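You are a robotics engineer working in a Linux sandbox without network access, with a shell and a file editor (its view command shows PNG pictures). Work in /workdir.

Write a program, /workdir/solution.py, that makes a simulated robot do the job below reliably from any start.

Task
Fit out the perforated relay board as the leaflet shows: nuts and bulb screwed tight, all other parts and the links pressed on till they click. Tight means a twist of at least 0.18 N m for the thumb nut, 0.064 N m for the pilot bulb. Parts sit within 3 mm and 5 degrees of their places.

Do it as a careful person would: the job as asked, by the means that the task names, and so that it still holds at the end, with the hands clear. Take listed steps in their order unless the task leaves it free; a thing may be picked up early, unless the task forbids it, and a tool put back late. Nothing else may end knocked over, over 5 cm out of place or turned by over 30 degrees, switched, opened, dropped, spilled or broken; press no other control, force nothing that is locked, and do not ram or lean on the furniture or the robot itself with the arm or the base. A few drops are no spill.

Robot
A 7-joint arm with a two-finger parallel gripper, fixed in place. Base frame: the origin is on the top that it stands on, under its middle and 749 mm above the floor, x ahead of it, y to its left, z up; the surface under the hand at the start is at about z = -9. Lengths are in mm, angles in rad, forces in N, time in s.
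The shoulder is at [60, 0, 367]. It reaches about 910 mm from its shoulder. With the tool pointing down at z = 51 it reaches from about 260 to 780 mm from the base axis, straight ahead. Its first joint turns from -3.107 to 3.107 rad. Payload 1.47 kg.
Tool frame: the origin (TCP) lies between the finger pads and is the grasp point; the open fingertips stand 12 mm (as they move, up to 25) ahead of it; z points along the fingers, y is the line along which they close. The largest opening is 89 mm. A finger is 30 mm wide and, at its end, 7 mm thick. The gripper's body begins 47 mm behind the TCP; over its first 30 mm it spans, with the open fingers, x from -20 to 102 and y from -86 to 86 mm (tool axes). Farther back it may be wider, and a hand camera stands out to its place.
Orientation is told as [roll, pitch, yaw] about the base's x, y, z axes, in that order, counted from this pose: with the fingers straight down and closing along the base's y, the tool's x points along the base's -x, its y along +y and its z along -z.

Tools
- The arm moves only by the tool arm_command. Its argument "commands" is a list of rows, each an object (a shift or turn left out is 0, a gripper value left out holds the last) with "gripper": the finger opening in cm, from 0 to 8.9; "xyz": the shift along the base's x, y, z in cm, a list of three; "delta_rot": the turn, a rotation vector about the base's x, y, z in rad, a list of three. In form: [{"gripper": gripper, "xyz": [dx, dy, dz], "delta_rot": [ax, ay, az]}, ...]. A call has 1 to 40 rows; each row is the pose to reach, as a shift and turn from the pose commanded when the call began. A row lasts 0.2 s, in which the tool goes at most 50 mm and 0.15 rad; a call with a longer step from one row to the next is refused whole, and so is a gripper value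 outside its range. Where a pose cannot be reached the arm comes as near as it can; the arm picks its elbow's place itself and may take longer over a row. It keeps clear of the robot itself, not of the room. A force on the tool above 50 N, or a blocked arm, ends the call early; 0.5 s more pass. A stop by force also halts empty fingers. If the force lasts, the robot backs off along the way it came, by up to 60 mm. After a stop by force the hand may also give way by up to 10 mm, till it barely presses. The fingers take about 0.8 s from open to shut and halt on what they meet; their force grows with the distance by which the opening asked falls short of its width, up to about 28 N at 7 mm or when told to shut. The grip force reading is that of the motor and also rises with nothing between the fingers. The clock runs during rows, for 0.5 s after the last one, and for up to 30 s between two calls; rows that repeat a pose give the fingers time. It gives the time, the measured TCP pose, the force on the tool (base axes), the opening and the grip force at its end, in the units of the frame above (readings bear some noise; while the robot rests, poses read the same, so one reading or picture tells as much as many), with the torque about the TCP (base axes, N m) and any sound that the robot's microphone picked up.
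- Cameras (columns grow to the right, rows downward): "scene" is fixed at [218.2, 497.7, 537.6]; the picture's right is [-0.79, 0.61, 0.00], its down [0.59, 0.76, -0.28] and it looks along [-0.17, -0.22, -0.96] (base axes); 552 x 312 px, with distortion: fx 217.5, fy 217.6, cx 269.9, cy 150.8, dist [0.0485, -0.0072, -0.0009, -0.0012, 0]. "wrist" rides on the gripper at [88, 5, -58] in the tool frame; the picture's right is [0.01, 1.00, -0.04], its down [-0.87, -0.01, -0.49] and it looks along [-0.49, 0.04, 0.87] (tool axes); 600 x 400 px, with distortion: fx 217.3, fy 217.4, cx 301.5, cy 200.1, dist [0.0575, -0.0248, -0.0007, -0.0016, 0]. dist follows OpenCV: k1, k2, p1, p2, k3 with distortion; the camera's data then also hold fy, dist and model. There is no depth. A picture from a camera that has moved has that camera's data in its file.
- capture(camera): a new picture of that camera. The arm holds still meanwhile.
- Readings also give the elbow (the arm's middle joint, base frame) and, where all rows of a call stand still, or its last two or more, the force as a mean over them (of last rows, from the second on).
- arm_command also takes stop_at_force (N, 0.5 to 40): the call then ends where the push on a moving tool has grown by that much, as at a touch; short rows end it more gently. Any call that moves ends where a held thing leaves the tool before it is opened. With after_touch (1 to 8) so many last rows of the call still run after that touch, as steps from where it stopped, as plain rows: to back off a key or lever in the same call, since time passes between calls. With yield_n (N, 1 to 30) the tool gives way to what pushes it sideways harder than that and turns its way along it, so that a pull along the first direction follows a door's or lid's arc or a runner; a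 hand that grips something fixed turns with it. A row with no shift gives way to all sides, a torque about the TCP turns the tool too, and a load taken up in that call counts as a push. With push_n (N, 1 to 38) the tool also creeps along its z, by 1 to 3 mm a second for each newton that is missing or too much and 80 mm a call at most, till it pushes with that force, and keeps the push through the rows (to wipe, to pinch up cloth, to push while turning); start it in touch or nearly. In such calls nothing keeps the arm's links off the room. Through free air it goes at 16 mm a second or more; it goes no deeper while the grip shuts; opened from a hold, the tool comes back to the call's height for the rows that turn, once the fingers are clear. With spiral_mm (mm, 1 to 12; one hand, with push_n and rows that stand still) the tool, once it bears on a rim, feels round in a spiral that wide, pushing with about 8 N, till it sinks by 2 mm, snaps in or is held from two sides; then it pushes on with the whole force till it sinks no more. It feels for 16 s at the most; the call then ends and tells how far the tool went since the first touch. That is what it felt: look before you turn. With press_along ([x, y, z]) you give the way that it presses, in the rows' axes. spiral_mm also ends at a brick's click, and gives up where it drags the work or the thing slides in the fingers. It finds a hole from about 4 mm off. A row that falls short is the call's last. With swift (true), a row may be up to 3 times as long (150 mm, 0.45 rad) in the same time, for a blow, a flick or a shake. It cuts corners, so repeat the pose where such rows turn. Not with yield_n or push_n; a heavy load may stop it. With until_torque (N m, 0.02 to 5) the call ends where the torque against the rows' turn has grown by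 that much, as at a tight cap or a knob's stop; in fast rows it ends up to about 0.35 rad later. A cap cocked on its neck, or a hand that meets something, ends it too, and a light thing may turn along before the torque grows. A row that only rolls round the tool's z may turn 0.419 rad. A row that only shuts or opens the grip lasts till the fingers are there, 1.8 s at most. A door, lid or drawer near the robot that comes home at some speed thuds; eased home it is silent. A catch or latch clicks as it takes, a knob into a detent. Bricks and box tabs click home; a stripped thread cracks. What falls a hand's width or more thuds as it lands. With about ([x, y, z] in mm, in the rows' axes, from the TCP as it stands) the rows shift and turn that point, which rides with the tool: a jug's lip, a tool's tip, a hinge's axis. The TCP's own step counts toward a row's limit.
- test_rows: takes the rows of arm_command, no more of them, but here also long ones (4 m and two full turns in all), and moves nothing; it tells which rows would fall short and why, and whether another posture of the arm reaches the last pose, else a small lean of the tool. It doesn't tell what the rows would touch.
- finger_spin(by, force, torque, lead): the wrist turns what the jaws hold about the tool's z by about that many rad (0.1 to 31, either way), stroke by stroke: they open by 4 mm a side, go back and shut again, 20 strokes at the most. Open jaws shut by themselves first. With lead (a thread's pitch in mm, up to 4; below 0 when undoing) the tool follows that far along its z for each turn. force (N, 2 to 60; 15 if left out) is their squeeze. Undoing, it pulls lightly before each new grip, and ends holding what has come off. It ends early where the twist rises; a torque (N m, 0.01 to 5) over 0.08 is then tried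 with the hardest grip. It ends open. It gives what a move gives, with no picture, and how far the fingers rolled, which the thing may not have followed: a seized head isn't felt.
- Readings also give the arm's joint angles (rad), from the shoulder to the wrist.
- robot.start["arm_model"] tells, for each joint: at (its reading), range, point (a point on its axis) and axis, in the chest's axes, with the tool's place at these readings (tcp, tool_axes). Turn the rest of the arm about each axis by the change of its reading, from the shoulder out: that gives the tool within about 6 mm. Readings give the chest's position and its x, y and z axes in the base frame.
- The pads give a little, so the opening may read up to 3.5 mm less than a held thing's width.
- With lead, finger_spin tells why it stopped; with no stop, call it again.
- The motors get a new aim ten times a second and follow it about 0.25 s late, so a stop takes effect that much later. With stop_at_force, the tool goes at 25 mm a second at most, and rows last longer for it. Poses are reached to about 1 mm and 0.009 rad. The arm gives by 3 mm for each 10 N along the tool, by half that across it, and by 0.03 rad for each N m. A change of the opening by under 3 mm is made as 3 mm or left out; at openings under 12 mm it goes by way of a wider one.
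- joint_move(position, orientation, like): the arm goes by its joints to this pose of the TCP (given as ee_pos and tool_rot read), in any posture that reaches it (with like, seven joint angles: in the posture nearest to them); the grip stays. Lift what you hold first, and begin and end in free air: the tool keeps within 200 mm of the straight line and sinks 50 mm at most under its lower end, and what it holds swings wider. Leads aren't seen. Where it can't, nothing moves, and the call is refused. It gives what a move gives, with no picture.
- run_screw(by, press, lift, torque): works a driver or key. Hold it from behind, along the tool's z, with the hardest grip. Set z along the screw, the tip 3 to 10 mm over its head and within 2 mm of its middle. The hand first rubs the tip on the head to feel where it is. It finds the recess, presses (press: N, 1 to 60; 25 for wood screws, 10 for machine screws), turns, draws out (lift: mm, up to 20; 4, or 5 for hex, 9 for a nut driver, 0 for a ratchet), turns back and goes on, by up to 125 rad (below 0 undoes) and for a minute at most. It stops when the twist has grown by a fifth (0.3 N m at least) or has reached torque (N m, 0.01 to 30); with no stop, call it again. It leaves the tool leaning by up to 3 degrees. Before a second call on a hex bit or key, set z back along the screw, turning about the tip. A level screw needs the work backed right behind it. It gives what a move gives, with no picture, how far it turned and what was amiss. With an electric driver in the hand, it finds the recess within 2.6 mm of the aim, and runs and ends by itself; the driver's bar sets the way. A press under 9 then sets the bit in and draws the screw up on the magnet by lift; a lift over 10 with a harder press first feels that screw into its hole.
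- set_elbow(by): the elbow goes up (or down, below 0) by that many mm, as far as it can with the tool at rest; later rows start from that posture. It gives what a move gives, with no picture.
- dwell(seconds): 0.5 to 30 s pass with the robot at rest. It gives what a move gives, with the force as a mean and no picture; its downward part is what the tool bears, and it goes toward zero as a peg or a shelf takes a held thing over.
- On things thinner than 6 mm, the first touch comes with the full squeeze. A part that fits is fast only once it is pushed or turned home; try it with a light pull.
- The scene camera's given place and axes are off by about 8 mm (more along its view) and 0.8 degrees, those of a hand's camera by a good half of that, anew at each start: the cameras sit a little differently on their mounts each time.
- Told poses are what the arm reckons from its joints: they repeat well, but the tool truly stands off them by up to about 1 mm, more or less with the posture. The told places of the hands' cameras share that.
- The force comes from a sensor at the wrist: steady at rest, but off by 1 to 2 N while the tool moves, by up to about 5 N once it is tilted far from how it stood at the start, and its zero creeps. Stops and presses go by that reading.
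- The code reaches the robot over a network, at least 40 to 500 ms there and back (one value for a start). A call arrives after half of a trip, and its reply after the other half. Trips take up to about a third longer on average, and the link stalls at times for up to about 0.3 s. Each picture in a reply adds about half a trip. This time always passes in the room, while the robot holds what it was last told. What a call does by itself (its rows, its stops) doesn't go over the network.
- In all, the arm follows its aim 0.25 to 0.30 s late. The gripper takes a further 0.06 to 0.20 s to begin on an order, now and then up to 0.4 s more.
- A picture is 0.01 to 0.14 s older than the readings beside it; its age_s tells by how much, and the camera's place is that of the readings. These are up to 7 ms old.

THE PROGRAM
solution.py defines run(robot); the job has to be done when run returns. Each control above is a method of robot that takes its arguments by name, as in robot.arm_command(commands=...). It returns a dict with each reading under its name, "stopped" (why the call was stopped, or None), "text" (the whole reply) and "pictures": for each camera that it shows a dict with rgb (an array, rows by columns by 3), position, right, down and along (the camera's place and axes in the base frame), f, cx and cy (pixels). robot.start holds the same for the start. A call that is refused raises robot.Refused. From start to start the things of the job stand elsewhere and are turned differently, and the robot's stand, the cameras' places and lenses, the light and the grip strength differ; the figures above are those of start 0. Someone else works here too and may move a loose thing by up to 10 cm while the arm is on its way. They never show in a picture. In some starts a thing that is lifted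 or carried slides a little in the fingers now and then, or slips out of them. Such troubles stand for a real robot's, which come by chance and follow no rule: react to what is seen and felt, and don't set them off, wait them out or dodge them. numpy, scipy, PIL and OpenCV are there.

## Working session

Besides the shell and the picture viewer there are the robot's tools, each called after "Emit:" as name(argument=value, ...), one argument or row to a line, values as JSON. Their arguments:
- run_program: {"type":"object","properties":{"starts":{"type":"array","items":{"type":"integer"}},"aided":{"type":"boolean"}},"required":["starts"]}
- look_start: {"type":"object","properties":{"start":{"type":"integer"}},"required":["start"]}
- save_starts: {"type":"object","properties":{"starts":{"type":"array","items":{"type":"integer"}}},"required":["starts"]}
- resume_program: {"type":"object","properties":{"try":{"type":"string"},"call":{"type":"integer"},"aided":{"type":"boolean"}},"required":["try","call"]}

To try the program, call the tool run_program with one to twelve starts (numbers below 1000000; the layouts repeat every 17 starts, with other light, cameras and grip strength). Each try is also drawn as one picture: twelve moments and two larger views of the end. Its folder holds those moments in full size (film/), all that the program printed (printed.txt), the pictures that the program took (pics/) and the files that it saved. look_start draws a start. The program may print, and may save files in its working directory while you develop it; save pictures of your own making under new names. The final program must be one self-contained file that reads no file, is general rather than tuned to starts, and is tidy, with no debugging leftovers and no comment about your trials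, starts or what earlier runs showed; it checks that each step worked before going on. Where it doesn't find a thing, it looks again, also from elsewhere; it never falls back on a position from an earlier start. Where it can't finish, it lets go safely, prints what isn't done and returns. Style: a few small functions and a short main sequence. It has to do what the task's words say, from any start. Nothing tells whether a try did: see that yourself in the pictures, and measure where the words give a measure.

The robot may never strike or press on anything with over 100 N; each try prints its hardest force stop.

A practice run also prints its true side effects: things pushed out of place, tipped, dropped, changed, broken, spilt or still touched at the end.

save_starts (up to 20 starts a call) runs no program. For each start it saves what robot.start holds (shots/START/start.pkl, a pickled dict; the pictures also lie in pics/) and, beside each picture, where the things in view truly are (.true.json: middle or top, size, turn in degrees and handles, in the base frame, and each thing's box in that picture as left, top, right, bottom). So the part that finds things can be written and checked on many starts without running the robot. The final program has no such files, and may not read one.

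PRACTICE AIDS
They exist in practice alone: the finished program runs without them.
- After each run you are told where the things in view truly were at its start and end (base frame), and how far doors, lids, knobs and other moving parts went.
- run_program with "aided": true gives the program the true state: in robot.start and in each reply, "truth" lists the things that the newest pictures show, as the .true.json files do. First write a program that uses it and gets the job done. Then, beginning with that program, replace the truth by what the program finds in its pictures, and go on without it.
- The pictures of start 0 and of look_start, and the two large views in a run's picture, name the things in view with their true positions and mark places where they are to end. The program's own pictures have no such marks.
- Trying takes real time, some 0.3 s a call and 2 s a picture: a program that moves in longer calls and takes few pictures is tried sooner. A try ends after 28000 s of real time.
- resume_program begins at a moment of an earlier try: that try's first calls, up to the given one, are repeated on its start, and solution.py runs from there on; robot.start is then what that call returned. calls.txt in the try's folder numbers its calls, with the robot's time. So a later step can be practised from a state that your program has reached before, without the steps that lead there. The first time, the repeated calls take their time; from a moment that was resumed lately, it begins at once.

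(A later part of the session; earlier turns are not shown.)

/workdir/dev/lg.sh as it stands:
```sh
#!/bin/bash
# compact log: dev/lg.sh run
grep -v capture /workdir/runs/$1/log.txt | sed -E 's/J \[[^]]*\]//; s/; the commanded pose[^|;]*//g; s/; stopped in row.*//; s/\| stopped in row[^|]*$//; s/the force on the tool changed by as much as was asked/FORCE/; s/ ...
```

```bash
cd /workdir && bash dev/lg.sh 017_start46 | sed -n '/^783 /,/^805 /p' | cut -c1-250; bash dev/lg.sh 014_start12 | grep -i "# .*\(hand\|slid\)" | cut -c1-150 | head -40
```

```text
783 1601.0 joint_m position=[393.11 107.99 72.33] orientation=[0. 0. 1.61] like=[0.31 0.26 0. 2.67 0. 0.22 1.84] -> [393.1 107.9 72.4] [-0.003 0.004 1.613] F [0.3 0.6 -0.5] [-0.13 0.07 -0.03] g 49.9 0.1 | | stops so far: 1, the hardest at 58 N
 # refine lampholder s0.76 q0.81 d0.9 terr (-0.0 0.3 -0.4 0.4 0.0) (394.7 93.1 -2.8)
 # plan lampholder c0.4 w24 lean 0 0 o0 s7.0
785 1606.7 joint_m position=[394.65 93.27 82.58] orientation=[ 0. -0. -2.17] like=[ 0.27 0.21 -0. 2.68 -0. 0.25 -0.69] -> [394.8 93.3 82.9] [0.005 -0.002 -2.169] F [0.7 0.7 -0.6] [-0.14 0.12 -0.03] g 49.9 0.0 | | stops so far: 1, the hardest at 58 N
786 1607.6 n2 [-0.1 -0. -0.3] [ 0. 0. -0.] g3.82 -> [394.8 93.2 82.7] [-0.007 0.0 -2.171] F [0.5 0.7 -0.9] [-0.15 0.11 -0.04] g 38.1 0.0 | | stops so far: 1, the hardest at 58 N
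 # shows lampholder True q0.79 d0.5 (-0.0 0.3 -0.4 0.4 0.0)
788 1609.2 n3 [ -0.1 0. -22.1] [-0. -0. -0.] -> [394.2 93.5 60.3] [0.005 0.0 -2.171] F [0.4 0.8 -0.7] [-0.16 0.09 -0.04] g 38.1 0.0 | | ; stops so far: 1, the hardest at 58 N
789 1611.6 n9 [ 0.2 -0.1 -19.9] [ 0. 0. -0.] stop_at_force=5 -> [394.6 93.4 40.7] [0.007 0.0 -2.171] F [0.5 0.9 -0.4] [-0.19 0.11 -0.04] g 38.1 0.1 | | ; stops so far: 1, the hardest at 58 N
790 1612.8 n1 [0. 0. 0.] [-0. 0. -0.] g0.0 -> [394.7 93.4 40.7] [-0.002 -0.005 -2.171] F [0.9 0.9 -0.6] [-0.16 0.13 -0.04] g 22.1 27.8 | | ; stops so far: 1, the hardest at 58 N
791 1614.0 n3 [ 0. 0. 20.] [-0. -0. -0.] -> [394.6 93.3 60.3] [-0.002 -0.005 -2.171] F [0.2 0.7 -1.0] [-0.16 0.06 -0.04] g 22.1 27.6 | | stops so far: 1, the hardest at 58 N
792 1615.2 n2 [ 0. 0.1 25. ] [-0. 0. 0.] -> [394.5 93.2 85.5] [-0.002 -0.005 -2.171] F [0.6 0.5 -0.6] [-0.12 0.11 -0.02] g 0.0 22.6 | row 2: the held thing left the tool| stops so far: 1, the hardest at 58 N 
 # PRINT lampholder: it is not in the fingers as it should be
793 1616.0 n1 [-0. -0. 30.] [ 0. -0. -0.] -> [394.3 93.5 115.2] [0.0 -0.005 -2.171] F [0.4 0.8 -0.6] [-0.17 0.06 -0.03] g 0.0 22.4 | | stops so far: 1, the hardest at 58 N
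794 1618.2 joint_m position=[401.51 79.91 117.54] orientation=[-0. -0. -1.07] like=[ 0.23 0.08 0. 2.68 0. 0.38 -1.84] -> [401.9 80.0 117.9] [0.002 0.002 -1.068] F [0.3 0.8 -0.5] [-0.18 0.07 -0.04] g 0.0 22.7 | | stops so far: 1, the hardest at 58 N
796 1621.3 joint_m position=[350.95 81. 117.54] orientation=[ 0. 0. -2.87] like=[ 0.27 -0.04 0. 2.85 -0. 0.34 -0. ] -> [351.0 81.7 118.0] [0.002 0.0 -2.869] F [0.2 0.6 -0.6] [-0.15 0.06 -0.03] g 0.0 22.5 | | stops so far: 1, the hardest at 58 N
798 1624.4 joint_m position=[393.67 108.06 117.54] orientation=[0. 0. 1.61] like=[0.31 0.08 0. 2.68 0. 0.38 1.84] -> [394.3 108.3 118.3] [0.002 0.002 1.613] F [0.9 0.7 -0.9] [-0.16 0.16 -0.05] g 0.0 22.6 | | stops so far: 1, the hardest at 58 N
 # refine lampholder s0.43 q0.05 d2.2 terr (12.0 -10.1 -45.4 6.7 0.0) (395.9 98.4 42.1)
800 1629.0 joint_m position=[419.94 97.9 121.04] orientation=[-0.17 0.12 2.9 ] like=[-0.17 0.1 0.45 2.74 0.34 0.13 0.17] -> [420.0 98.0 120.9] [-0.162 0.126 2.901] F [0.4 0.3 -0.9] [-0.08 0.05 -0.03] g 0.0 22.7 | | stops so far: 1, the hardest at 58 
801 1631.6 joint_m position=[435.51 43.02 131.02] orientation=[ 0.26 0.24 -2.07] like=[-0.57 0.11 0.82 2.81 0.69 -0.13 -1.51] -> [436.3 42.9 131.6] [0.256 0.243 -2.077] F [0.7 0.5 -0.8] [-0.12 0.06 -0.06] g 0.0 22.4 | | stops so far: 1, the hardest a
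803 1634.8 joint_m position=[412.51 163.05 143.06] orientation=[-0.05 0.36 -2.79] like=[-0.17 0.07 0.44 2.8 -0.63 -0.08 0.54] -> [412.7 163.8 144.2] [-0.049 0.36 -2.794] F [0.7 1.0 -0.9] [-0.14 0.05 -0.06] g 0.0 22.5 | | stops so far: 1, the hardest 
804 1637.6 joint_m position=[336.95 190.98 131.02] orientation=[-0.26 0.24 2.78] like=[ 0.28 0.03 0.07 2.76 -1.72 -0.04 2.41] -> [337.4 191.5 131.5] [-0.256 0.239 2.775] F [0.6 0.7 -0.6] [-0.14 0.07 -0.05] g 0.0 22.9 | | stops so far: 1, the hardest 
806 1640.7 joint_m position=[364.29 108.61 153.78] orientation=[ 0.16 0.27 -2.74] like=[ 0.13 -0.2 0.16 2.94 -0.71 0.15 0.6 ] -> [364.3 108.9 154.0] [0.157 0.265 -2.737] F [0.4 0.7 -0.5] [-0.17 0.05 -0.08] g 0.0 22.9 | | stops so far: 1, the hardest 
807 1643.5 joint_m position=[299.84 39.01 141.5 ] orientation=[ 0.08 0.08 -1.98] like=[ 0.05 -0.44 0.18 3.13 0.28 0.34 -1.19] -> [299.9 39.3 141.6] [0.08 0.077 -1.983] F [0.7 0.6 -0.7] [-0.14 0.12 -0.04] g 0.0 22.5 | | stops so far: 1, the hardest at
809 1647.3 joint_m position=[348.71 71.17 133.59] orientation=[-0.21 0.2 2.4 ] like=[-0.09 -0.17 0.22 3.06 -0.5 -0.05 1.35] -> [348.5 71.3 134.1] [-0.211 0.201 2.405] F [0.9 0.5 -0.4] [-0.12 0.11 -0.07] g 0.0 22.1 | | stops so far: 1, the hardest at 
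811 1650.0 joint_m position=[380.06 108.33 71.96] orientation=[0. 0. 1.62] like=[0.33 0.24 0. 2.71 0. 0.19 1.84] -> [380.2 108.6 72.1] [0.003 -0.002 1.629] F [0.7 0.4 -1.1] [-0.11 0.12 -0.03] g 0.0 22.8 | | stops so far: 1, the hardest at 58 N
813 1653.1 joint_m position=[337.66 80.78 86.96] orientation=[ 0. 0. -2.86] like=[ 0.28 0.07 0. 2.88 -0. 0.19 0. ] -> [337.4 81.0 87.5] [0.0 0.001 -2.861] F [0.6 0.8 -0.5] [-0.18 0.13 -0.04] g 0.0 22.5 | | stops so far: 1, the hardest at 58 N
815 1656.1 joint_m position=[388.22 80.28 71.96] orientation=[-0. -0. -1.06] like=[ 0.24 0.24 0. 2.71 0. 0.19 -1.84] -> [388.6 80.4 72.4] [-0.001 0.002 -1.061] F [0.3 0.7 -0.6] [-0.16 0.06 -0.04] g 0.0 22.5 | | stops so far: 1, the hardest at 58 N
 # refine lampholder s0.77 q0.81 d1.8 terr - (381.2 93.3 -3.0)
 # plan lampholder c0.0 w45 lean 0 0 o0 s7.0
817 1660.4 joint_m position=[381.21 93.38 80.93] orientation=[ 0. -0. -2.06] like=[ 0.28 0.19 -0. 2.73 -0. 0.22 -0.79] -> [381.7 93.4 81.4] [0.0 0.002 -2.063] F [0.4 0.5 -0.8] [-0.14 0.08 -0.04] g 0.0 23.0 | | stops so far: 1, the hardest at 58 N
818 1661.3 n2 [-0.5 -0. -0.5] [-0. 0. 0.] g5.86 -> [380.5 93.7 80.4] [0.003 -0.007 -2.063] F [0.5 0.7 -0.7] [-0.17 0.09 -0.05] g 58.9 0.1 | | stops so far: 1, the hardest at 58 N
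 # shows lampholder True q0.80 d0.7 -
820 1663.1 n3 [ 0.4 -0.2 -21.7] [ 0. -0. 0.] -> [381.1 93.5 58.9] [-0.002 0.002 -2.061] F [0.2 0.7 -0.5] [-0.16 0.05 -0.05] g 58.9 0.0 | | ; stops so far: 1, the hardest at 58 N
821 1666.6 n15 [ 0. -0.1 -36.5] [-0. -0. -0.] stop_at_force=5 -> [381.4 93.7 22.4] [0.0 0.002 -2.061] F [0.2 0.8 -1.0] [-0.18 0.05 -0.04] g 58.9 0.1 | | ; stops so far: 1, the hardest at 58 N
822 1668.3 n1 [0. 0. 0.] [-0. 0. -0.] g0.0 -> [381.4 93.7 22.4] [-0.002 0.002 -2.061] F [0.3 0.6 -0.8] [-0.17 0.09 -0.04] g 44.5 28.0 | | ; stops so far: 1, the hardest at 58 N
823 1669.5 n3 [ 0. 0. 20.] [-0. -0. 0.] -> [381.2 93.6 42.3] [0.0 0.002 -2.063] F [0.3 0.8 -1.0] [-0.17 0.06 -0.04] g 44.5 27.8 | | stops so far: 1, the hardest at 58 N
824 1670.5 n2 [-0. -0. 25.] [-0. 0. 0.] -> [381.1 93.3 67.7] [0.0 0.002 -2.061] F [0.7 0.6 -1.1] [-0.15 0.13 -0.05] g 44.5 27.1 | | stops so far: 1, the hardest at 58 N
825 1671.6 n2 [ 0. 0. 90.] [ 0. 0. -0.] -> [380.6 93.5 157.4] [0.0 0.002 -2.061] F [0.2 0.5 -1.1] [-0.13 0.05 -0.03] g 44.5 26.9 | | stops so far: 1, the hardest at 58 N
826 1673.5 joint_m position=[ 215.95 -159.34 157.47] orientation=[ 0. -0. 2.62] like=[-0.79 -0.56 -0.01 3.1 -0.01 0.6 -0.26] -> [215.4 -159.2 157.6] [0.002 0.0 2.616] F [0.5 0.4 -1.0] [-0.1 0.1 -0.05] g 44.5 27.6 | | stops so far: 1, the hardest at 5
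827 1674.9 n4 [ -7.5 8. -89.9] [ 0. -0. -0.] -> [208.6 -151.0 67.8] [0.002 0.001 2.616] F [0.3 0.5 -0.8] [-0.13 0.07 -0.04] g 44.5 27.6 | | stops so far: 1, the hardest at 58 N
 # inhand lampholder (-0.5 0.3 -0.4 0.1 0.0)
829 1676.5 n5 [ -0.3 -0.1 -10.1] [ 0. 0. -0.] -> [208.6 -150.8 57.6] [0.002 0.001 2.616] F [0.4 0.9 -0.7] [-0.19 0.08 -0.05] g 44.5 27.7 | | ; stops so far: 1, the hardest at 58 N
830 1679.3 n16 [ 0. 0. -23.7] [ 0. 0. -0.] stop_at_force=4 -> [208.8 -151.3 44.4] [0.002 0.001 2.616] F [0.1 0.8 3.1] [-0.12 0.16 -0.03] g 44.5 27.7 | row 11: FORCE| stops so far: 1, the hardest at 58 N 
 # touch lampholder left 6.4 off (-0.3 0.8)
831 1696.5 n8 [0. 0. 0.] [ 0. -0. -0.] push_n=10 press_along=[ 0 0 -1] spiral_mm=3.5 -> [209.0 -151.7 41.4] [0.0 0.0 2.623] F [0.1 -0.3 8.9] [-0.02 0.19 -0.06] g 44.5 28.1 | | ; went: [-0.1, 0.0, -3.0] ; stops so far: 1, the hardest at 58 N
 # push lampholder 10 left 3.4 off (-0.1 1.2)
832 1697.4 n2 [0. 0. 2.5] [-0. -0. 0.] -> [209.0 -151.5 42.0] [0.0 0.0 2.614] F [0.5 0.2 -1.0] [-0.08 0.11 -0.05] g 44.5 27.6 | | stops so far: 1, the hardest at 58 N
833 1699.6 n8 [0. 0. 0.] [-0. 0. 0.] push_n=14 press_along=[ 0 0 -1] yield_n=2 -> [209.2 -151.6 40.7] [0.0 0.005 2.614] F [-0.6 1.5 11.1] [-0.21 0.02 -0.08] g 44.5 27.5 | | ; stops so far: 1, the hardest at 58 N
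 # push lampholder 14 left 2.7 off (-0.2 1.3)
834 1701.8 n8 [0. 0. 0.] [ 0. -0. 0.] push_n=24 press_along=[ 0 0 -1] yield_n=2 -> [209.2 -151.6 40.5] [0.002 0.007 2.615] F [0.3 1.0 20.8] [-0.07 0.26 -0.06] g 44.5 27.4 | | ; stops so far: 1, the hardest at 58 N
 # push lampholder 24 left 2.5 off (-0.2 1.3)
835 1704.0 n8 [0. 0. 0.] [-0. 0. 0.] push_n=36 press_along=[ 0 0 -1] yield_n=2 -> [209.2 -151.8 36.5] [0.0 0.019 2.614] F [-0.9 1.6 31.7] [-0.19 0.11 -0.04] g 44.5 27.4 | | ; stops so far: 1, the hardest at 58 N
 # push lampholder 36 left -1.5 off (-0.1 1.4)
836 1705.0 n2 [0. 0. 8.9] [-0. -0. 0.] -> [209.1 -151.8 36.5] [0.0 0.019 2.616] F [1.9 -1.2 5.3] [-0.18 0.1 -0.03] g 44.5 27.3 | | stops so far: 1, the hardest at 58 N
837 1706.2 n3 [ 0. 0. 21.2] [ 0. -0. -0.] -> [206.5 -149.7 55.8] [-0.007 0.019 2.616] F [0.5 0.6 -1.2] [-0.15 0.1 -0.05] g 44.5 26.3 | | stops so far: 1, the hardest at 58 N
 # inhand lampholder (-0.8 -0.3 -8.4 0.1 0.0)
839 1707.6 n4 [ 1.4 -1.5 1.9] [ 0. 0.02 -0. ] -> [208.1 -151.1 57.7] [0.003 0.0 2.616] F [0.7 0.7 -0.9] [-0.15 0.13 -0.04] g 44.5 26.3 | | ; stops so far: 1, the hardest at 58 N
840 1711.5 n16 [ 0. 0. -23.7] [0. 0. 0.] stop_at_force=4 -> [208.8 -151.5 36.6] [0.003 0.0 2.616] F [0.8 0.5 -0.9] [-0.13 0.14 -0.04] g 44.5 26.9 | row 16: FORCE| stops so far: 1, the hardest at 58 N 
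 # touch lampholder left -1.4 off (-0.1 0.9)
841 1713.7 n8 [0. 0. 0.] [0. 0. 0.] push_n=14 press_along=[ 0 0 -1] yield_n=2 -> [208.8 -151.6 36.2] [0.001 0.009 2.616] F [-0.7 1.2 13.2] [-0.13 -0.01 -0.04] g 44.5 27.0 | | ; stops so far: 1, the hardest at 58 N
 # push lampholder 14 left -1.8 off (-0.0 1.0)
842 1715.9 n8 [0. 0. 0.] [-0. 0. -0.] push_n=24 press_along=[ 0 0 -1] yield_n=2 -> [208.8 -151.6 36.2] [0.0 0.01 2.618] F [-1.1 1.0 25.8] [-0.01 0.01 -0.05] g 44.5 27.0 | | ; stops so far: 1, the hardest at 58 N
 # push lampholder 24 left -1.8 off (-0.0 1.0)
843 1718.1 n8 [0. 0. 0.] [-0. 0. 0.] push_n=36 press_along=[ 0 0 -1] yield_n=2 -> [208.8 -151.6 36.1] [0.0 0.007 2.618] F [0.6 3.1 37.6] [0.16 0.3 -0.08] g 44.5 27.1 | | ; stops so far: 1, the hardest at 58 N
 # push lampholder 36 left -1.9 off (-0.0 1.0)
844 1719.0 n2 [ 0. 0. 10.5] [-0. -0. -0.] -> [206.0 -148.8 36.3] [0.003 0.002 2.616] F [1.0 0.2 0.0] [-0.11 0.1 -0.05] g 44.5 27.0 | | stops so far: 1, the hardest at 58 N
845 1720.2 n3 [ 0. 0. 21.4] [ 0. -0. 0.] -> [205.8 -148.4 57.1] [0.003 0.0 2.616] F [0.7 0.8 -1.4] [-0.17 0.13 -0.04] g 44.5 27.5 | | stops so far: 1, the hardest at 58 N
 # inhand lampholder (-1.8 0.6 -9.1 0.1 0.0)
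847 1721.7 n4 [ 2. -2.6 0.3] [ 0. -0. -0.] -> [207.8 -151.7 57.9] [0.003 0.0 2.616] F [0.7 0.6 -0.7] [-0.14 0.13 -0.04] g 44.5 27.6 | | ; stops so far: 1, the hardest at 58 N
848 1725.5 n16 [ 0. 0. -23.7] [-0. -0. -0.] stop_at_force=4 -> [207.4 -151.7 36.2] [0.001 0.0 2.616] F [1.2 0.2 -0.2] [-0.14 0.15 -0.05] g 44.5 27.1 | row 16: FORCE| stops so far: 1, the hardest at 58 N 
 # touch lampholder left -1.8 off (0.7 -0.2)
849 1727.7 n8 [0. 0. 0.] [-0. 0. -0.] push_n=14 press_along=[ 0 0 -1] yield_n=2 -> [207.4 -151.8 36.2] [0.0 0.004 2.616] F [0.0 0.8 14.6] [-0.05 0.09 -0.05] g 44.5 27.1 | | ; stops so far: 1, the hardest at 58 N
 # push lampholder 14 left -1.8 off (0.8 -0.1)
850 1729.8 n8 [0. 0. 0.] [ 0. 0. -0.] push_n=24 press_along=[ 0 0 -1] yield_n=2 -> [207.4 -151.8 36.2] [0.0 0.004 2.616] F [-0.6 1.2 23.5] [0.12 0.39 -0.08] g 44.5 27.0 | | ; stops so far: 1, the hardest at 58 N
 # push lampholder 24 left -1.8 off (0.8 -0.1)
851 1732.0 n8 [0. 0. 0.] [ 0. -0. 0.] push_n=36 press_along=[ 0 0 -1] yield_n=2 -> [207.5 -151.9 36.1] [0.0 0.002 2.616] F [0.2 1.0 34.6] [0.12 0.41 -0.05] g 44.5 27.5 | | ; stops so far: 1, the hardest at 58 N
 # push lampholder 36 left -1.9 off (0.9 -0.0)
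852 1733.0 n2 [0. 0. 9.7] [ 0. -0. -0.] -> [206.2 -150.4 36.2] [0.0 0.004 2.616] F [1.3 0.5 3.3] [-0.14 0.18 -0.07] g 44.5 26.9 | | stops so far: 1, the hardest at 58 N
853 1734.2 n3 [ 0. 0. 21.5] [-0. -0. 0.] -> [204.7 -149.8 56.5] [0.0 0.002 2.616] F [0.4 0.8 -1.1] [-0.18 0.1 -0.04] g 44.5 27.6 | | stops so far: 1, the hardest at 58 N
 # PRINT lampholder: it does not go on
854 1736.3 n3 [ 12.1 -12.5 101. ] [-0. -0. -0.] -> [217.8 -163.1 157.0] [0.0 0.002 2.616] F [1.0 0.4 -0.8] [-0.11 0.18 -0.06] g 44.5 27.1 | | stops so far: 1, the hardest at 58 N
855 1738.2 joint_m position=[381.21 93.32 157.46] orientation=[ 0. -0. -2.06] like=[ 0.28 -0.1 -0. 2.73 -0. 0.52 -0.79] -> [381.6 93.6 157.2] [0.003 0.004 -2.061] F [0.6 0.7 -0.6] [-0.15 0.11 -0.04] g 44.5 27.2 | | stops so far: 1, the hardest at 58 
856 1739.6 n4 [ -0.4 -0.3 -104.7] [-0. 0. -0.] -> [380.3 92.7 52.3] [0.002 -0.005 -2.063] F [0.6 0.7 -0.7] [-0.16 0.11 -0.06] g 44.5 27.2 | | stops so far: 1, the hardest at 58 N
857 1744.8 n24 [ 0. 0. -36.] [0. 0. 0.] stop_at_force=4 -> [381.3 93.1 20.6] [0.0 -0.005 -2.063] F [0.2 0.7 -0.4] [-0.12 0.11 -0.04] g 44.5 26.7 | row 23: FORCE| stops so far: 1, the hardest at 58 N 
 # touch lampholder left -17.4 off (-298.3 27.3)
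858 1746.3 n1 [0. 0. 0.] [ 0. -0. 0.] g4.96 -> [381.3 93.1 20.6] [0.0 -0.005 -2.063] F [0.3 0.6 -0.6] [-0.13 0.07 -0.04] g 49.9 0.0 | | ; stops so far: 1, the hardest at 58 N
859 1748.3 n7 [ 0.1 0.2 43.5] [ 0. -0. 0.] -> [380.8 93.2 64.2] [0.0 -0.005 -2.063] F [0.5 0.6 -0.6] [-0.14 0.09 -0.04] g 49.9 0.1 | | stops so far: 1, the hardest at 58 N
860 1749.1 n1 [ 0. -0. 15.] [ 0. -0. 0.] -> [381.2 93.3 79.5] [0.002 -0.003 -2.063] F [0.5 0.7 -0.5] [-0.16 0.1 -0.04] g 49.9 0.1 | | stops so far: 1, the hardest at 58 N
861 1751.0 joint_m position=[388.56 80.21 79.12] orientation=[-0. -0. -1.06] like=[ 0.24 0.21 0. 2.71 0. 0.22 -1.84] -> [388.5 79.9 79.1] [0.0 -0.004 -1.06] F [1.0 0.5 -0.6] [-0.11 0.17 -0.05] g 49.9 0.0 | | stops so far: 1, the hardest at 58 N
862 1752.0 n2 [ 0.1 0.3 -6.6] [0. 0. 0.] -> [388.6 79.9 71.9] [0.003 0.005 -1.061] F [0.9 0.7 -0.6] [-0.15 0.16 -0.05] g 49.9 0.0 | | stops so far: 1, the hardest at 58 N
864 1755.2 joint_m position=[338. 80.74 87.47] orientation=[ 0. 0. -2.86] like=[ 0.28 0.07 0. 2.88 -0. 0.19 0. ] -> [338.2 80.2 86.9] [-0.002 0.005 -2.855] F [0.5 0.5 -0.7] [-0.12 0.09 -0.05] g 49.9 0.1 | | stops so far: 1, the hardest at 58 N
866 1758.3 joint_m position=[380.41 108.27 72.47] orientation=[0. 0. 1.62] like=[0.33 0.23 0. 2.71 0. 0.2 1.84] -> [381.0 108.5 72.6] [0.004 0.0 1.627] F [0.8 0.6 -0.5] [-0.13 0.15 -0.06] g 49.9 0.1 | | stops so far: 1, the hardest at 58 N
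 # refine lampholder s0.77 q0.80 d1.1 terr (0.4 -0.1 -0.3 -0.4 0.0) (379.3 92.2 -2.9)
< truncated lines 94-336 >
...3] -> [391.6 -357.1 117.4] [-0.002 0.0 0.495] F [0.6 0.0 -1.3] [-0.05 0.07 -0.06] g 0.0 16.1 | | stops so far: 2, the hardest at 58 N
1116 2577.7 joint_m position=[ 349.5 -329.99 116.96] orientation=[0. 0. 2.29] like=[-0.85 0.3 0. 2.36 0. 0.48 -0. ] -> [348.3 -330.4 117.0] [0.0 0.002 2.293] F [0.5 0.2 -0.8] [-0.09 0.07 -0.04] g 0.0 16.3 | | stops so far: 2, the hardest at 58 N
1118 2579.6 n1 [ 0. 0. 30.] [ 0. 0. -0.] -> [349.7 -329.9 147.0] [0.0 0.002 2.29] F [0.7 -0.2 -1.3] [-0.04 0.12 -0.05] g 0.0 16.2 | | stops so far: 2, the hardest at 58 N
1119 2582.4 joint_m position=[ 370.45 -376.02 146.96] orientation=[ 0. -0. -2.19] like=[-0.88 0.34 0. 2.17 0. 0.63 -1.83] -> [370.9 -376.1 146.4] [-0.002 0.0 -2.194] F [0.7 0.0 -1.1] [-0.07 0.11 -0.05] g 0.0 15.9 | | stops so far: 2, the hardest at 5
1120 2583.6 n3 [ -0.5 0.1 -59.4] [-0. -0. 0.] -> [369.9 -375.8 87.1] [-0.002 0.0 -2.195] F [0.6 0.0 -1.3] [-0.05 0.09 -0.04] g 0.0 16.3 | | stops so far: 2, the hardest at 58 N
1122 2585.0 n1 [ 0. 0. 30.] [-0. -0. 0.] -> [369.9 -375.9 117.5] [0.0 0.0 -2.195] F [0.9 -0.3 -0.9] [-0.03 0.14 -0.07] g 0.0 15.9 | | stops so far: 2, the hardest at 58 N
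1123 2586.5 joint_m position=[520.08 -19.32 121.41] orientation=[ 0.16 0.12 -1.83] like=[-0.22 0.29 0.17 2.44 0.14 0.24 -1.5 ] -> [520.0 -19.0 120.8] [0.159 0.113 -1.832] F [0.5 0.1 -1.1] [-0.08 0.03 -0.04] g 0.0 15.9 | | stops so far: 2, the hardest
1124 2588.2 joint_m position=[373.43 279.31 131.02] orientation=[ 0.26 0.24 -1.47] like=[ 0.46 0.17 0.31 2.7 0.3 -0.08 -1.19] -> [373.4 279.5 130.5] [0.253 0.237 -1.471] F [0.9 -0.1 -1.3] [0.0 0.06 -0.02] g 0.0 15.7 | | stops so far: 2, the hardest a
1126 2590.2 joint_m position=[462.23 219.35 131.02] orientation=[ 0.26 0.24 -1.71] like=[ 0.35 0.25 0.16 2.58 0.16 -0.03 -1.06] -> [461.5 219.8 130.7] [0.255 0.244 -1.71] F [0.5 0.1 -1.3] [-0.04 0.01 -0.04] g 0.0 15.9 | | stops so far: 2, the hardest
1128 2591.5 joint_m position=[554.08 161.97 131.02] orientation=[ 0.26 0.24 -1.9 ] like=[ 0.25 0.38 0.07 2.35 0.1 0.06 -0.99] -> [553.7 162.4 130.9] [0.255 0.242 -1.902] F [0.9 0.1 -1.3] [-0.06 0.05 -0.04] g 0.0 16.1 | | stops so far: 2, the hardest 
1130 2593.0 joint_m position=[641.08 110.21 131.02] orientation=[ 0.26 0.24 -2.04] like=[ 0.15 0.54 0.04 2.07 0.06 0.19 -0.94] -> [641.1 109.7 131.1] [0.255 0.239 -2.047] F [0.8 0.2 -1.5] [-0.08 0.02 -0.05] g 0.0 15.7 | | stops so far: 2, the hardest
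1132 2596.4 joint_m position=[517.75 65.59 131.02] orientation=[-0.26 0.24 2.35] like=[ 0.28 0.26 -0.15 2.56 -0.16 -0.02 1.06] -> [516.9 65.9 130.5] [-0.258 0.241 2.351] F [0.8 0.2 -1.2] [-0.1 0.04 -0.07] g 0.0 16.0 | | stops so far: 2, the hardest a
1134 2598.9 joint_m position=[435.15 105.49 131.02] orientation=[-0.26 0.24 2.46] like=[ 0.8 0.12 -0.61 2.79 -0.49 -0.11 1.34] -> [435.8 105.6 131.2] [-0.253 0.241 2.464] F [0.7 0.3 -1.5] [-0.09 -0.01 -0.05] g 0.0 16.2 | | stops so far: 2, the hardes
1136 2600.5 joint_m position=[376.55 149.65 135.72] orientation=[-0.28 0.18 2.57] like=[ 0.37 -0.01 -0.05 2.92 -0.41 -0.11 1.29] -> [377.1 148.8 136.0] [-0.285 0.176 2.575] F [0.7 -0.4 -1.5] [0.03 0.03 -0.01] g 0.0 15.6 | | stops so far: 2, the harde
1137 2602.1 joint_m position=[323.42 153.81 132.51] orientation=[-0.23 0.22 2.69] like=[-0.09 -0.15 0.49 3.04 -0.59 -0.11 1.43] -> [324.0 153.5 133.0] [-0.232 0.215 2.69] F [0.9 -0.3 -1.5] [0.0 0.04 -0.02] g 0.0 15.9 | | stops so far: 2, the hardest 
1139 2604.1 joint_m position=[212.29 192.48 141.14] orientation=[-0.09 0.08 3.05] like=[ 0.98 -0.42 -0.14 3.13 -0.23 0.32 1.16] -> [212.3 192.1 141.6] [-0.087 0.087 3.049] F [0.9 0.2 -1.2] [-0.07 0.12 -0.04] g 0.0 15.9 | | stops so far: 2, the hardes
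1141 2606.4 joint_m position=[283.54 21.85 146.55] orientation=[0. 0. 2.23] like=[ 0.1 -0.49 0. 3.1 -0. 0.53 1.01] -> [284.0 21.2 146.4] [0.0 -0.003 2.227] F [0.5 0.3 -1.4] [-0.11 0.08 -0.05] g 0.0 16.0 | | stops so far: 2, the hardest at 58 N
1143 2608.9 joint_m position=[ 203.23 -163.02 152.96] orientation=[-0.01 0. 2.29] like=[-1.1 -0.59 0.37 3.11 0.37 0.61 -0.24] -> [203.4 -163.4 152.9] [-0.011 0.002 2.288] F [0.7 0.3 -1.2] [-0.11 0.1 -0.06] g 0.0 15.9 | | stops so far: 2, the hardest 
 # REFUSED joint_move it found no way there; nothing moved
1144 2614.6 n24 [-194.3 -35.3 -6.4] [-0.01 0.01 0.06] -> [9.5 -198.1 146.8] [0.005 0.002 2.349] F [0.8 -0.1 -1.1] [-0.04 0.12 -0.05] g 0.0 16.2 | | stops so far: 2, the hardest at 58 N
1146 2616.2 joint_m position=[ 99.77 -229.3 143.05] orientation=[0.06 0.05 2.75] like=[-1.61 -0.49 0.34 3.13 0.4 0.43 -1.27] -> [100.9 -229.0 143.5] [0.054 0.051 2.747] F [0.5 0.0 -0.8] [-0.08 0.05 -0.06] g 0.0 15.9 | | stops so far: 2, the hardest a
1148 2617.9 joint_m position=[ 183.47 -291.03 156.62] orientation=[0.14 0.33 2.9 ] like=[-1.18 -0.23 0.1 2.95 1.04 0.2 -1.82] -> [184.0 -291.0 157.3] [0.138 0.326 2.899] F [1.0 0.2 -1.0] [-0.15 0.1 -0.1] g 0.0 15.7 | | stops so far: 2, the hardest at
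1149 2619.5 joint_m position=[ 201.18 -304.18 131.02] orientation=[0.26 0.24 2.98] like=[-0.78 0.03 -0.1 2.76 1.72 -0.04 -2.41] -> [201.4 -304.4 131.8] [0.257 0.243 2.972] F [1.1 -0.1 -1.2] [-0.12 0.13 -0.1] g 0.0 16.2 | | stops so far: 2, the hardes
1151 2621.3 joint_m position=[ 227.69 -346.37 134.79] orientation=[0.27 0.22 3.02] like=[-1.11 0.1 0.19 2.74 1.02 -0.06 -1.8 ] -> [228.0 -346.7 134.7] [0.272 0.218 3.016] F [0.6 0.0 -1.1] [-0.13 0.06 -0.09] g 0.0 15.9 | | stops so far: 2, the hardest
1152 2622.9 joint_m position=[ 278.33 -354.97 131.02] orientation=[0.26 0.24 3.07] like=[-1.3 0.17 0.32 2.71 0.32 -0.08 -1.2 ] -> [279.4 -355.3 131.5] [0.257 0.239 3.064] F [2.1 0.3 0.1] [-0.12 0.23 -0.11] g 0.0 16.4 | | stops so far: 2, the hardest 
1154 2626.4 joint_m position=[ 295.87 -468.75 131.02] orientation=[-0.26 0.24 1.12] like=[-1.04 0.39 -0.07 2.34 -0.09 0.07 0.99] -> [296.1 -469.3 130.9] [-0.255 0.239 1.115] F [0.5 0.2 -1.1] [-0.18 0.06 -0.09] g 0.0 15.4 | | stops so far: 2, the hard
1156 2627.7 joint_m position=[ 208.45 -417.99 131.02] orientation=[-0.26 0.24 0.98] like=[-1.05 0.22 -0.2 2.63 -0.19 -0.05 1.09] -> [209.5 -417.9 131.1] [-0.257 0.243 0.977] F [0.8 -0.1 -1.3] [-0.14 0.11 -0.1] g 0.0 15.8 | | stops so far: 2, the hard
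1158 2629.6 joint_m position=[ 114.94 -366.42 131.02] orientation=[-0.26 0.24 0.76] like=[-0.7 0.12 -0.91 2.79 -1.01 -0.13 1.78] -> [115.6 -366.5 131.3] [-0.258 0.241 0.759] F [0.5 -0.2 -1.1] [-0.1 0.08 -0.08] g 0.0 16.2 | | stops so far: 2, the hard
1160 2632.1 joint_m position=[ 84.85 -341.92 126.19] orientation=[-0.26 0.18 0.62] like=[-1.66 0.06 -0.12 2.79 -1.36 -0.09 2.1 ] -> [85.4 -341.9 126.1] [-0.262 0.176 0.625] F [0.5 0.2 -0.8] [-0.15 0.07 -0.09] g 0.0 16.1 | | stops so far: 2, the harde
1161 2634.1 joint_m position=[ 21.61 -320.85 131.02] orientation=[-0.26 0.24 0.48] like=[-2.66 0. 0.71 2.78 -1.81 -0.04 2.49] -> [21.9 -320.4 131.5] [-0.258 0.243 0.477] F [0.6 0.1 -0.8] [-0.12 0.11 -0.09] g 0.0 15.4 | | stops so far: 2, the hardest 
 # refine lampholder s0.43 q-0.10 d2.5 terr (-34.4 -41.4 6.4 -33.8 101.0) (449.6 79.4 -3.6)
 # refine bulb s0.66 q0.33 d3.5 terr (-0.1 4.8 -18.7 0.0 101.0) (447.4 148.9 2.6)
 # refine fuse carrier s0.94 q0.89 d0.9 terr (0.0 0.4 0.7 0.4 0.0) (187.6 -462.0 7.3)
1163 2649.0 joint_m position=[ 335.63 -290.85 136.01] orientation=[-0.22 0.24 0.97] like=[-0.71 0.1 -0.15 2.64 -0.91 0.19 2.17] -> [335.1 -290.7 135.8] [-0.224 0.239 0.965] F [0.5 0.0 -0.8] [-0.14 0.06 -0.08] g 0.0 15.8 | | stops so far: 2, the harde
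1164 2651.6 joint_m position=[449.99 94.44 116.81] orientation=[0. 0. 1.54] like=[0.24 0.21 0. 2.5 0. 0.43 1.84] -> [449.9 93.4 116.8] [-0.002 0.0 1.541] F [0.7 0.2 -1.1] [-0.1 0.08 -0.06] g 0.0 15.5 | | stops so far: 2, the hardest at 58 N
1165 2653.3 n2 [ 0.1 1. -45. ] [0. 0. 0.] -> [450.0 95.4 71.9] [-0.002 0.0 1.541] F [0.4 -0.1 -1.3] [-0.06 0.06 -0.06] g 0.0 16.1 | | stops so far: 2, the hardest at 58 N
1167 2656.4 joint_m position=[405.48 70.45 71.81] orientation=[ 0. 0. -2.94] like=[ 0.2 0.26 0. 2.66 0. 0.22 -0. ] -> [406.0 70.7 71.9] [-0.002 0.004 -2.939] F [0.9 0.0 -1.1] [-0.06 0.13 -0.06] g 0.0 16.2 | | stops so far: 2, the hardest at 58 N
1169 2659.5 joint_m position=[455.83 65.81 71.81] orientation=[-0. -0. -1.14] like=[ 0.16 0.35 0. 2.49 0. 0.3 -1.84] -> [456.6 66.1 72.6] [0.0 0.004 -1.138] F [0.6 0.1 -0.7] [-0.08 0.07 -0.06] g 0.0 15.2 | | stops so far: 2, the hardest at 58 N
 # refine lampholder s0.39 q-0.09 d1.4 terr - (447.8 87.0 -3.6)
 # PRINT fuse carrier: not found
1171 2662.6 n1 [ 0. 0. 30.] [ 0. -0. -0.] -> [455.3 65.3 101.8] [0.0 0.004 -1.14] F [0.6 0.0 -1.5] [-0.08 0.09 -0.05] g 0.0 15.7 | | stops so far: 2, the hardest at 58 N
1172 2665.0 joint_m position=[ 429.44 -244.22 102.77] orientation=[ 0. 0. -1.89] like=[-0.59 0.35 0.01 2.35 0. 0.45 -1.84] -> [429.2 -244.2 103.0] [-0.003 0.002 -1.886] F [0.6 -0.3 -1.5] [-0.02 0.08 -0.05] g 0.0 15.9 | | stops so far: 2, the hardest 
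1173 2666.6 joint_m position=[ 174.38 -469.18 102.6 ] orientation=[ 0. -0. -2.64] like=[-1.33 0.44 0. 2.19 0. 0.51 -1.83] -> [173.7 -468.7 102.5] [-0.004 0.005 -2.641] F [0.5 -0.3 -0.9] [-0.04 0.08 -0.05] g 0.0 16.5 | | stops so far: 2, the hardest a
1174 2668.3 n2 [ 0.7 -0.5 -26. ] [-0.01 0. -0. ] -> [175.0 -470.3 77.2] [0.002 -0.004 -2.642] F [0.6 -0.2 -1.2] [-0.04 0.09 -0.06] g 0.0 16.5 | | stops so far: 2, the hardest at 58 N
1176 2671.4 joint_m position=[ 175.58 -418.63 76.49] orientation=[ 0. -0. 1.84] like=[-1.3 0.41 0. 2.37 0. 0.36 -0. ] -> [175.9 -419.3 76.4] [0.002 0.003 1.84] F [0.7 -0.3 -1.2] [-0.03 0.1 -0.05] g 0.0 15.8 | | stops so far: 2, the hardest at 58 N
1178 2674.5 joint_m position=[ 202.54 -461.4 76.49] orientation=[-0. 0. 0.04] like=[-1.27 0.51 0. 2.19 0. 0.45 1.83] -> [201.9 -461.0 76.5] [0.004 -0.004 0.038] F [0.5 0.1 -1.6] [-0.08 0.1 -0.05] g 0.0 16.2 | | stops so far: 2, the hardest at 58 N
 # refine fuse carrier s0.96 q0.82 d1.1 terr (0.2 0.3 0.1 0.1 0.0) (187.9 -461.7 7.8)
 # plan fuse carrier c0.2 w19 lean 0 3 o4 s7.0
1180 2680.1 joint_m position=[ 184.32 -459.4 87.01] orientation=[0. 0. 2.62] like=[-1.31 0.46 -0. 2.22 -0. 0.46 -0.78] -> [183.9 -460.0 87.9] [-0.002 0.003 2.616] F [0.9 -0.1 -1.3] [-0.05 0.13 -0.05] g 0.0 15.5 | | stops so far: 2, the hardest at 58 
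1181 2681.0 n2 [ 0.4 0.6 -0.9] [-0. 0. -0.] g3.3 -> [185.1 -458.9 86.4] [0.007 0.007 2.615] F [0.7 0.2 -1.1] [-0.11 0.1 -0.06] g 32.8 0.0 | | stops so far: 2, the hardest at 58 N
 # shows fuse carrier True q0.88 d0.1 (0.2 0.3 0.1 0.1 0.0)
1183 2682.6 n3 [ -0.4 -0.3 -21.7] [0. 0. 0.] -> [184.0 -459.0 64.3] [0.005 0.0 2.616] F [1.1 -0.1 -1.4] [-0.05 0.16 -0.06] g 32.8 0.1 | | ; stops so far: 2, the hardest at 58 N
1184 2684.9 n9 [ 0.1 -0.2 -19.3] [ 0. -0. -0.] stop_at_force=5 -> [184.0 -459.4 45.1] [0.005 0.0 2.616] F [0.6 0.1 -1.5] [-0.08 0.08 -0.05] g 32.8 0.1 | | ; stops so far: 2, the hardest at 58 N
1185 2686.1 n1 [0. 0. 0.] [ 0. -0. -0.] g0.0 -> [184.0 -459.5 45.1] [0.007 0.0 2.616] F [0.5 -0.3 -1.3] [-0.03 0.08 -0.05] g 19.2 28.0 | | ; stops so far: 2, the hardest at 58 N
1186 2687.3 n3 [ 0. 0. 20.] [-0. -0. -0.] -> [184.1 -459.7 65.8] [0.007 0.0 2.616] F [0.5 0.0 -1.5] [-0.08 0.07 -0.06] g 19.2 27.9 | | stops so far: 2, the hardest at 58 N
1187 2688.3 n2 [ 0. 0.1 25. ] [-0. -0. 0.] -> [184.4 -459.3 90.4] [0.005 0.0 2.616] F [0.7 0.0 -1.5] [-0.08 0.09 -0.06] g 19.2 27.7 | | stops so far: 2, the hardest at 58 N
1188 2689.4 n2 [ 0. 0. 75.] [ 0. -0. 0.] -> [184.3 -458.6 164.3] [0.005 -0.002 2.616] F [0.6 0.6 -1.9] [-0.13 0.09 -0.05] g 19.2 27.6 | | stops so far: 2, the hardest at 58 N
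1189 2691.8 joint_m position=[ 370.72 -198.04 183.74] orientation=[0. 0.02 2.63] like=[-0.57 -0.09 0.01 2.62 -0. 0.59 -0.06] -> [370.9 -199.0 183.1] [0.004 0.024 2.634] F [0.6 -0.3 -1.4] [-0.02 0.08 -0.06] g 19.2 27.9 | | stops so far: 2, the hardest
1190 2694.1 joint_m position=[314.92 41.65 165.43] orientation=[-0.02 0.04 2.65] like=[ 0.15 -0.45 0.02 3.02 -0. 0.53 0.66] -> [315.0 40.8 165.3] [-0.019 0.045 2.646] F [0.4 0.1 -1.2] [-0.08 0.04 -0.06] g 19.2 27.7 | | stops so far: 2, the hardest at
1191 2695.3 n3 [ -0.1 0.9 -73.9] [ 0. -0. 0.] -> [315.1 42.3 91.4] [-0.026 0.042 2.646] F [0.4 0.3 -1.5] [-0.11 0.05 -0.05] g 19.2 28.1 | | stops so far: 2, the hardest at 58 N
 # inhand fuse carrier (0.3 0.4 -0.0 0.3 3.0)
1193 2696.9 n5 [ -0.1 -0.3 -10. ] [-0. -0. 0.] -> [314.8 42.0 81.4] [-0.026 0.042 2.646] F [0.1 0.1 -1.3] [-0.07 0.0 -0.04] g 19.2 28.1 | | ; stops so far: 2, the hardest at 58 N
1194 2699.7 n16 [ 0. 0. -23.4] [-0. 0. 0.] stop_at_force=4 -> [315.4 41.6 70.1] [-0.026 0.042 2.646] F [0.5 0.3 -0.1] [-0.11 0.07 -0.05] g 19.2 27.6 | row 11: FORCE| stops so far: 2, the hardest at 58 N 
 # touch fuse carrier left 8.1 off (-0.2 0.4)
1195 2710.6 n8 [0. 0. 0.] [-0. -0. -0.] push_n=10 press_along=[ 0 0 -1] spiral_mm=3.5 -> [313.3 41.9 67.9] [-0.04 0.045 2.634] F [0.1 0.9 1.5] [-0.05 0.09 -0.06] g 19.2 28.1 | row 8: SANK| ; went: [-2.2, 0.1, -1.9] ; stops so far: 2, the hardest at 5
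 # push fuse carrier 10 left 5.9 off (0.6 -1.5)
1196 2712.8 n8 [0. 0. 0.] [-0. -0. 0.] push_n=14 press_along=[ 0 0 -1] yield_n=2 -> [313.2 42.3 65.5] [-0.042 0.051 2.632] F [-1.6 -0.9 13.8] [-0.12 0.04 -0.05] g 19.2 28.0 | | ; stops so far: 2, the hardest at 58 N
 # push fuse carrier 14 left 3.5 off (0.3 -1.8)
1197 2714.9 n8 [0. 0. 0.] [-0. 0. -0.] push_n=24 press_along=[ 0 0 -1] yield_n=2 -> [313.6 41.9 61.9] [-0.042 0.036 2.633] F [0.5 -0.4 23.6] [-0.13 0.32 -0.08] g 19.2 27.4 | | ; heard: snap ; stops so far: 2, the hardest at 58 N
 # push fuse carrier 24 left -0.1 off (0.4 -1.3) snap
1198 2715.9 n2 [0. 0. 6.6] [ 0. -0. 0.] -> [313.5 42.0 61.9] [-0.038 0.038 2.635] F [5.0 2.0 0.3] [-0.02 0.0 -0.03] g 19.2 28.4 | | stops so far: 2, the hardest at 58 N
1199 2717.5 n1 [0. 0. 0.] [ 0. -0. -0.] g2.4 -> [313.5 42.0 61.8] [-0.038 0.038 2.635] F [0.4 -0.1 -1.5] [-0.06 0.04 -0.05] g 23.2 0.1 | | ; stops so far: 2, the hardest at 58 N
1200 2719.1 n5 [-1.4 -0.4 26.5] [ 0. -0. -0.] -> [308.4 41.3 87.1] [-0.035 0.031 2.637] F [0.7 -0.3 -1.1] [-0.01 0.08 -0.04] g 23.2 0.0 | | stops so far: 2, the hardest at 58 N
1201 2720.1 n1 [ 0. 0. 15.] [ 0. -0. -0.] -> [308.1 41.2 101.6] [-0.035 0.031 2.635] F [0.3 0.1 -1.4] [-0.09 0.02 -0.06] g 23.2 0.1 | | stops so far: 2, the hardest at 58 N
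1202 2722.3 joint_m position=[321.47 54.64 109.39] orientation=[0. 0. 1.49] like=[ 0.21 -0.1 0. 2.97 -0. 0.28 1.85] -> [322.3 53.9 109.8] [0.003 0.0 1.492] F [0.4 0.1 -1.1] [-0.09 0.05 -0.05] g 23.2 0.0 | | stops so far: 2, the hardest at 58 N
1204 2725.5 joint_m position=[275.82 32.9 94.39] orientation=[ 0. -0. -2.99] like=[ 0.15 -0.16 0. 3.12 -0. 0.18 0. ] -> [275.8 32.3 95.0] [0.0 0.0 -2.99] F [0.7 0.1 -1.3] [-0.08 0.1 -0.05] g 23.2 0.1 | | stops so far: 2, the hardest at 58 N
1206 2728.8 joint_m position=[325.87 25.76 109.39] orientation=[-0. -0. -1.19] like=[ 0.1 -0.1 0. 2.97 -0. 0.28 -1.85] -> [326.8 25.4 110.0] [0.003 0.002 -1.194] F [0.4 0.2 -1.5] [-0.09 0.06 -0.06] g 23.2 0.0 | | stops so far: 2, the hardest at 58 N
 # seated fuse carrier s0.96 q0.70 d1.5 terr - off (-0.8 -1.1 0.8 -0.6 2.3 -0.8) true -
```

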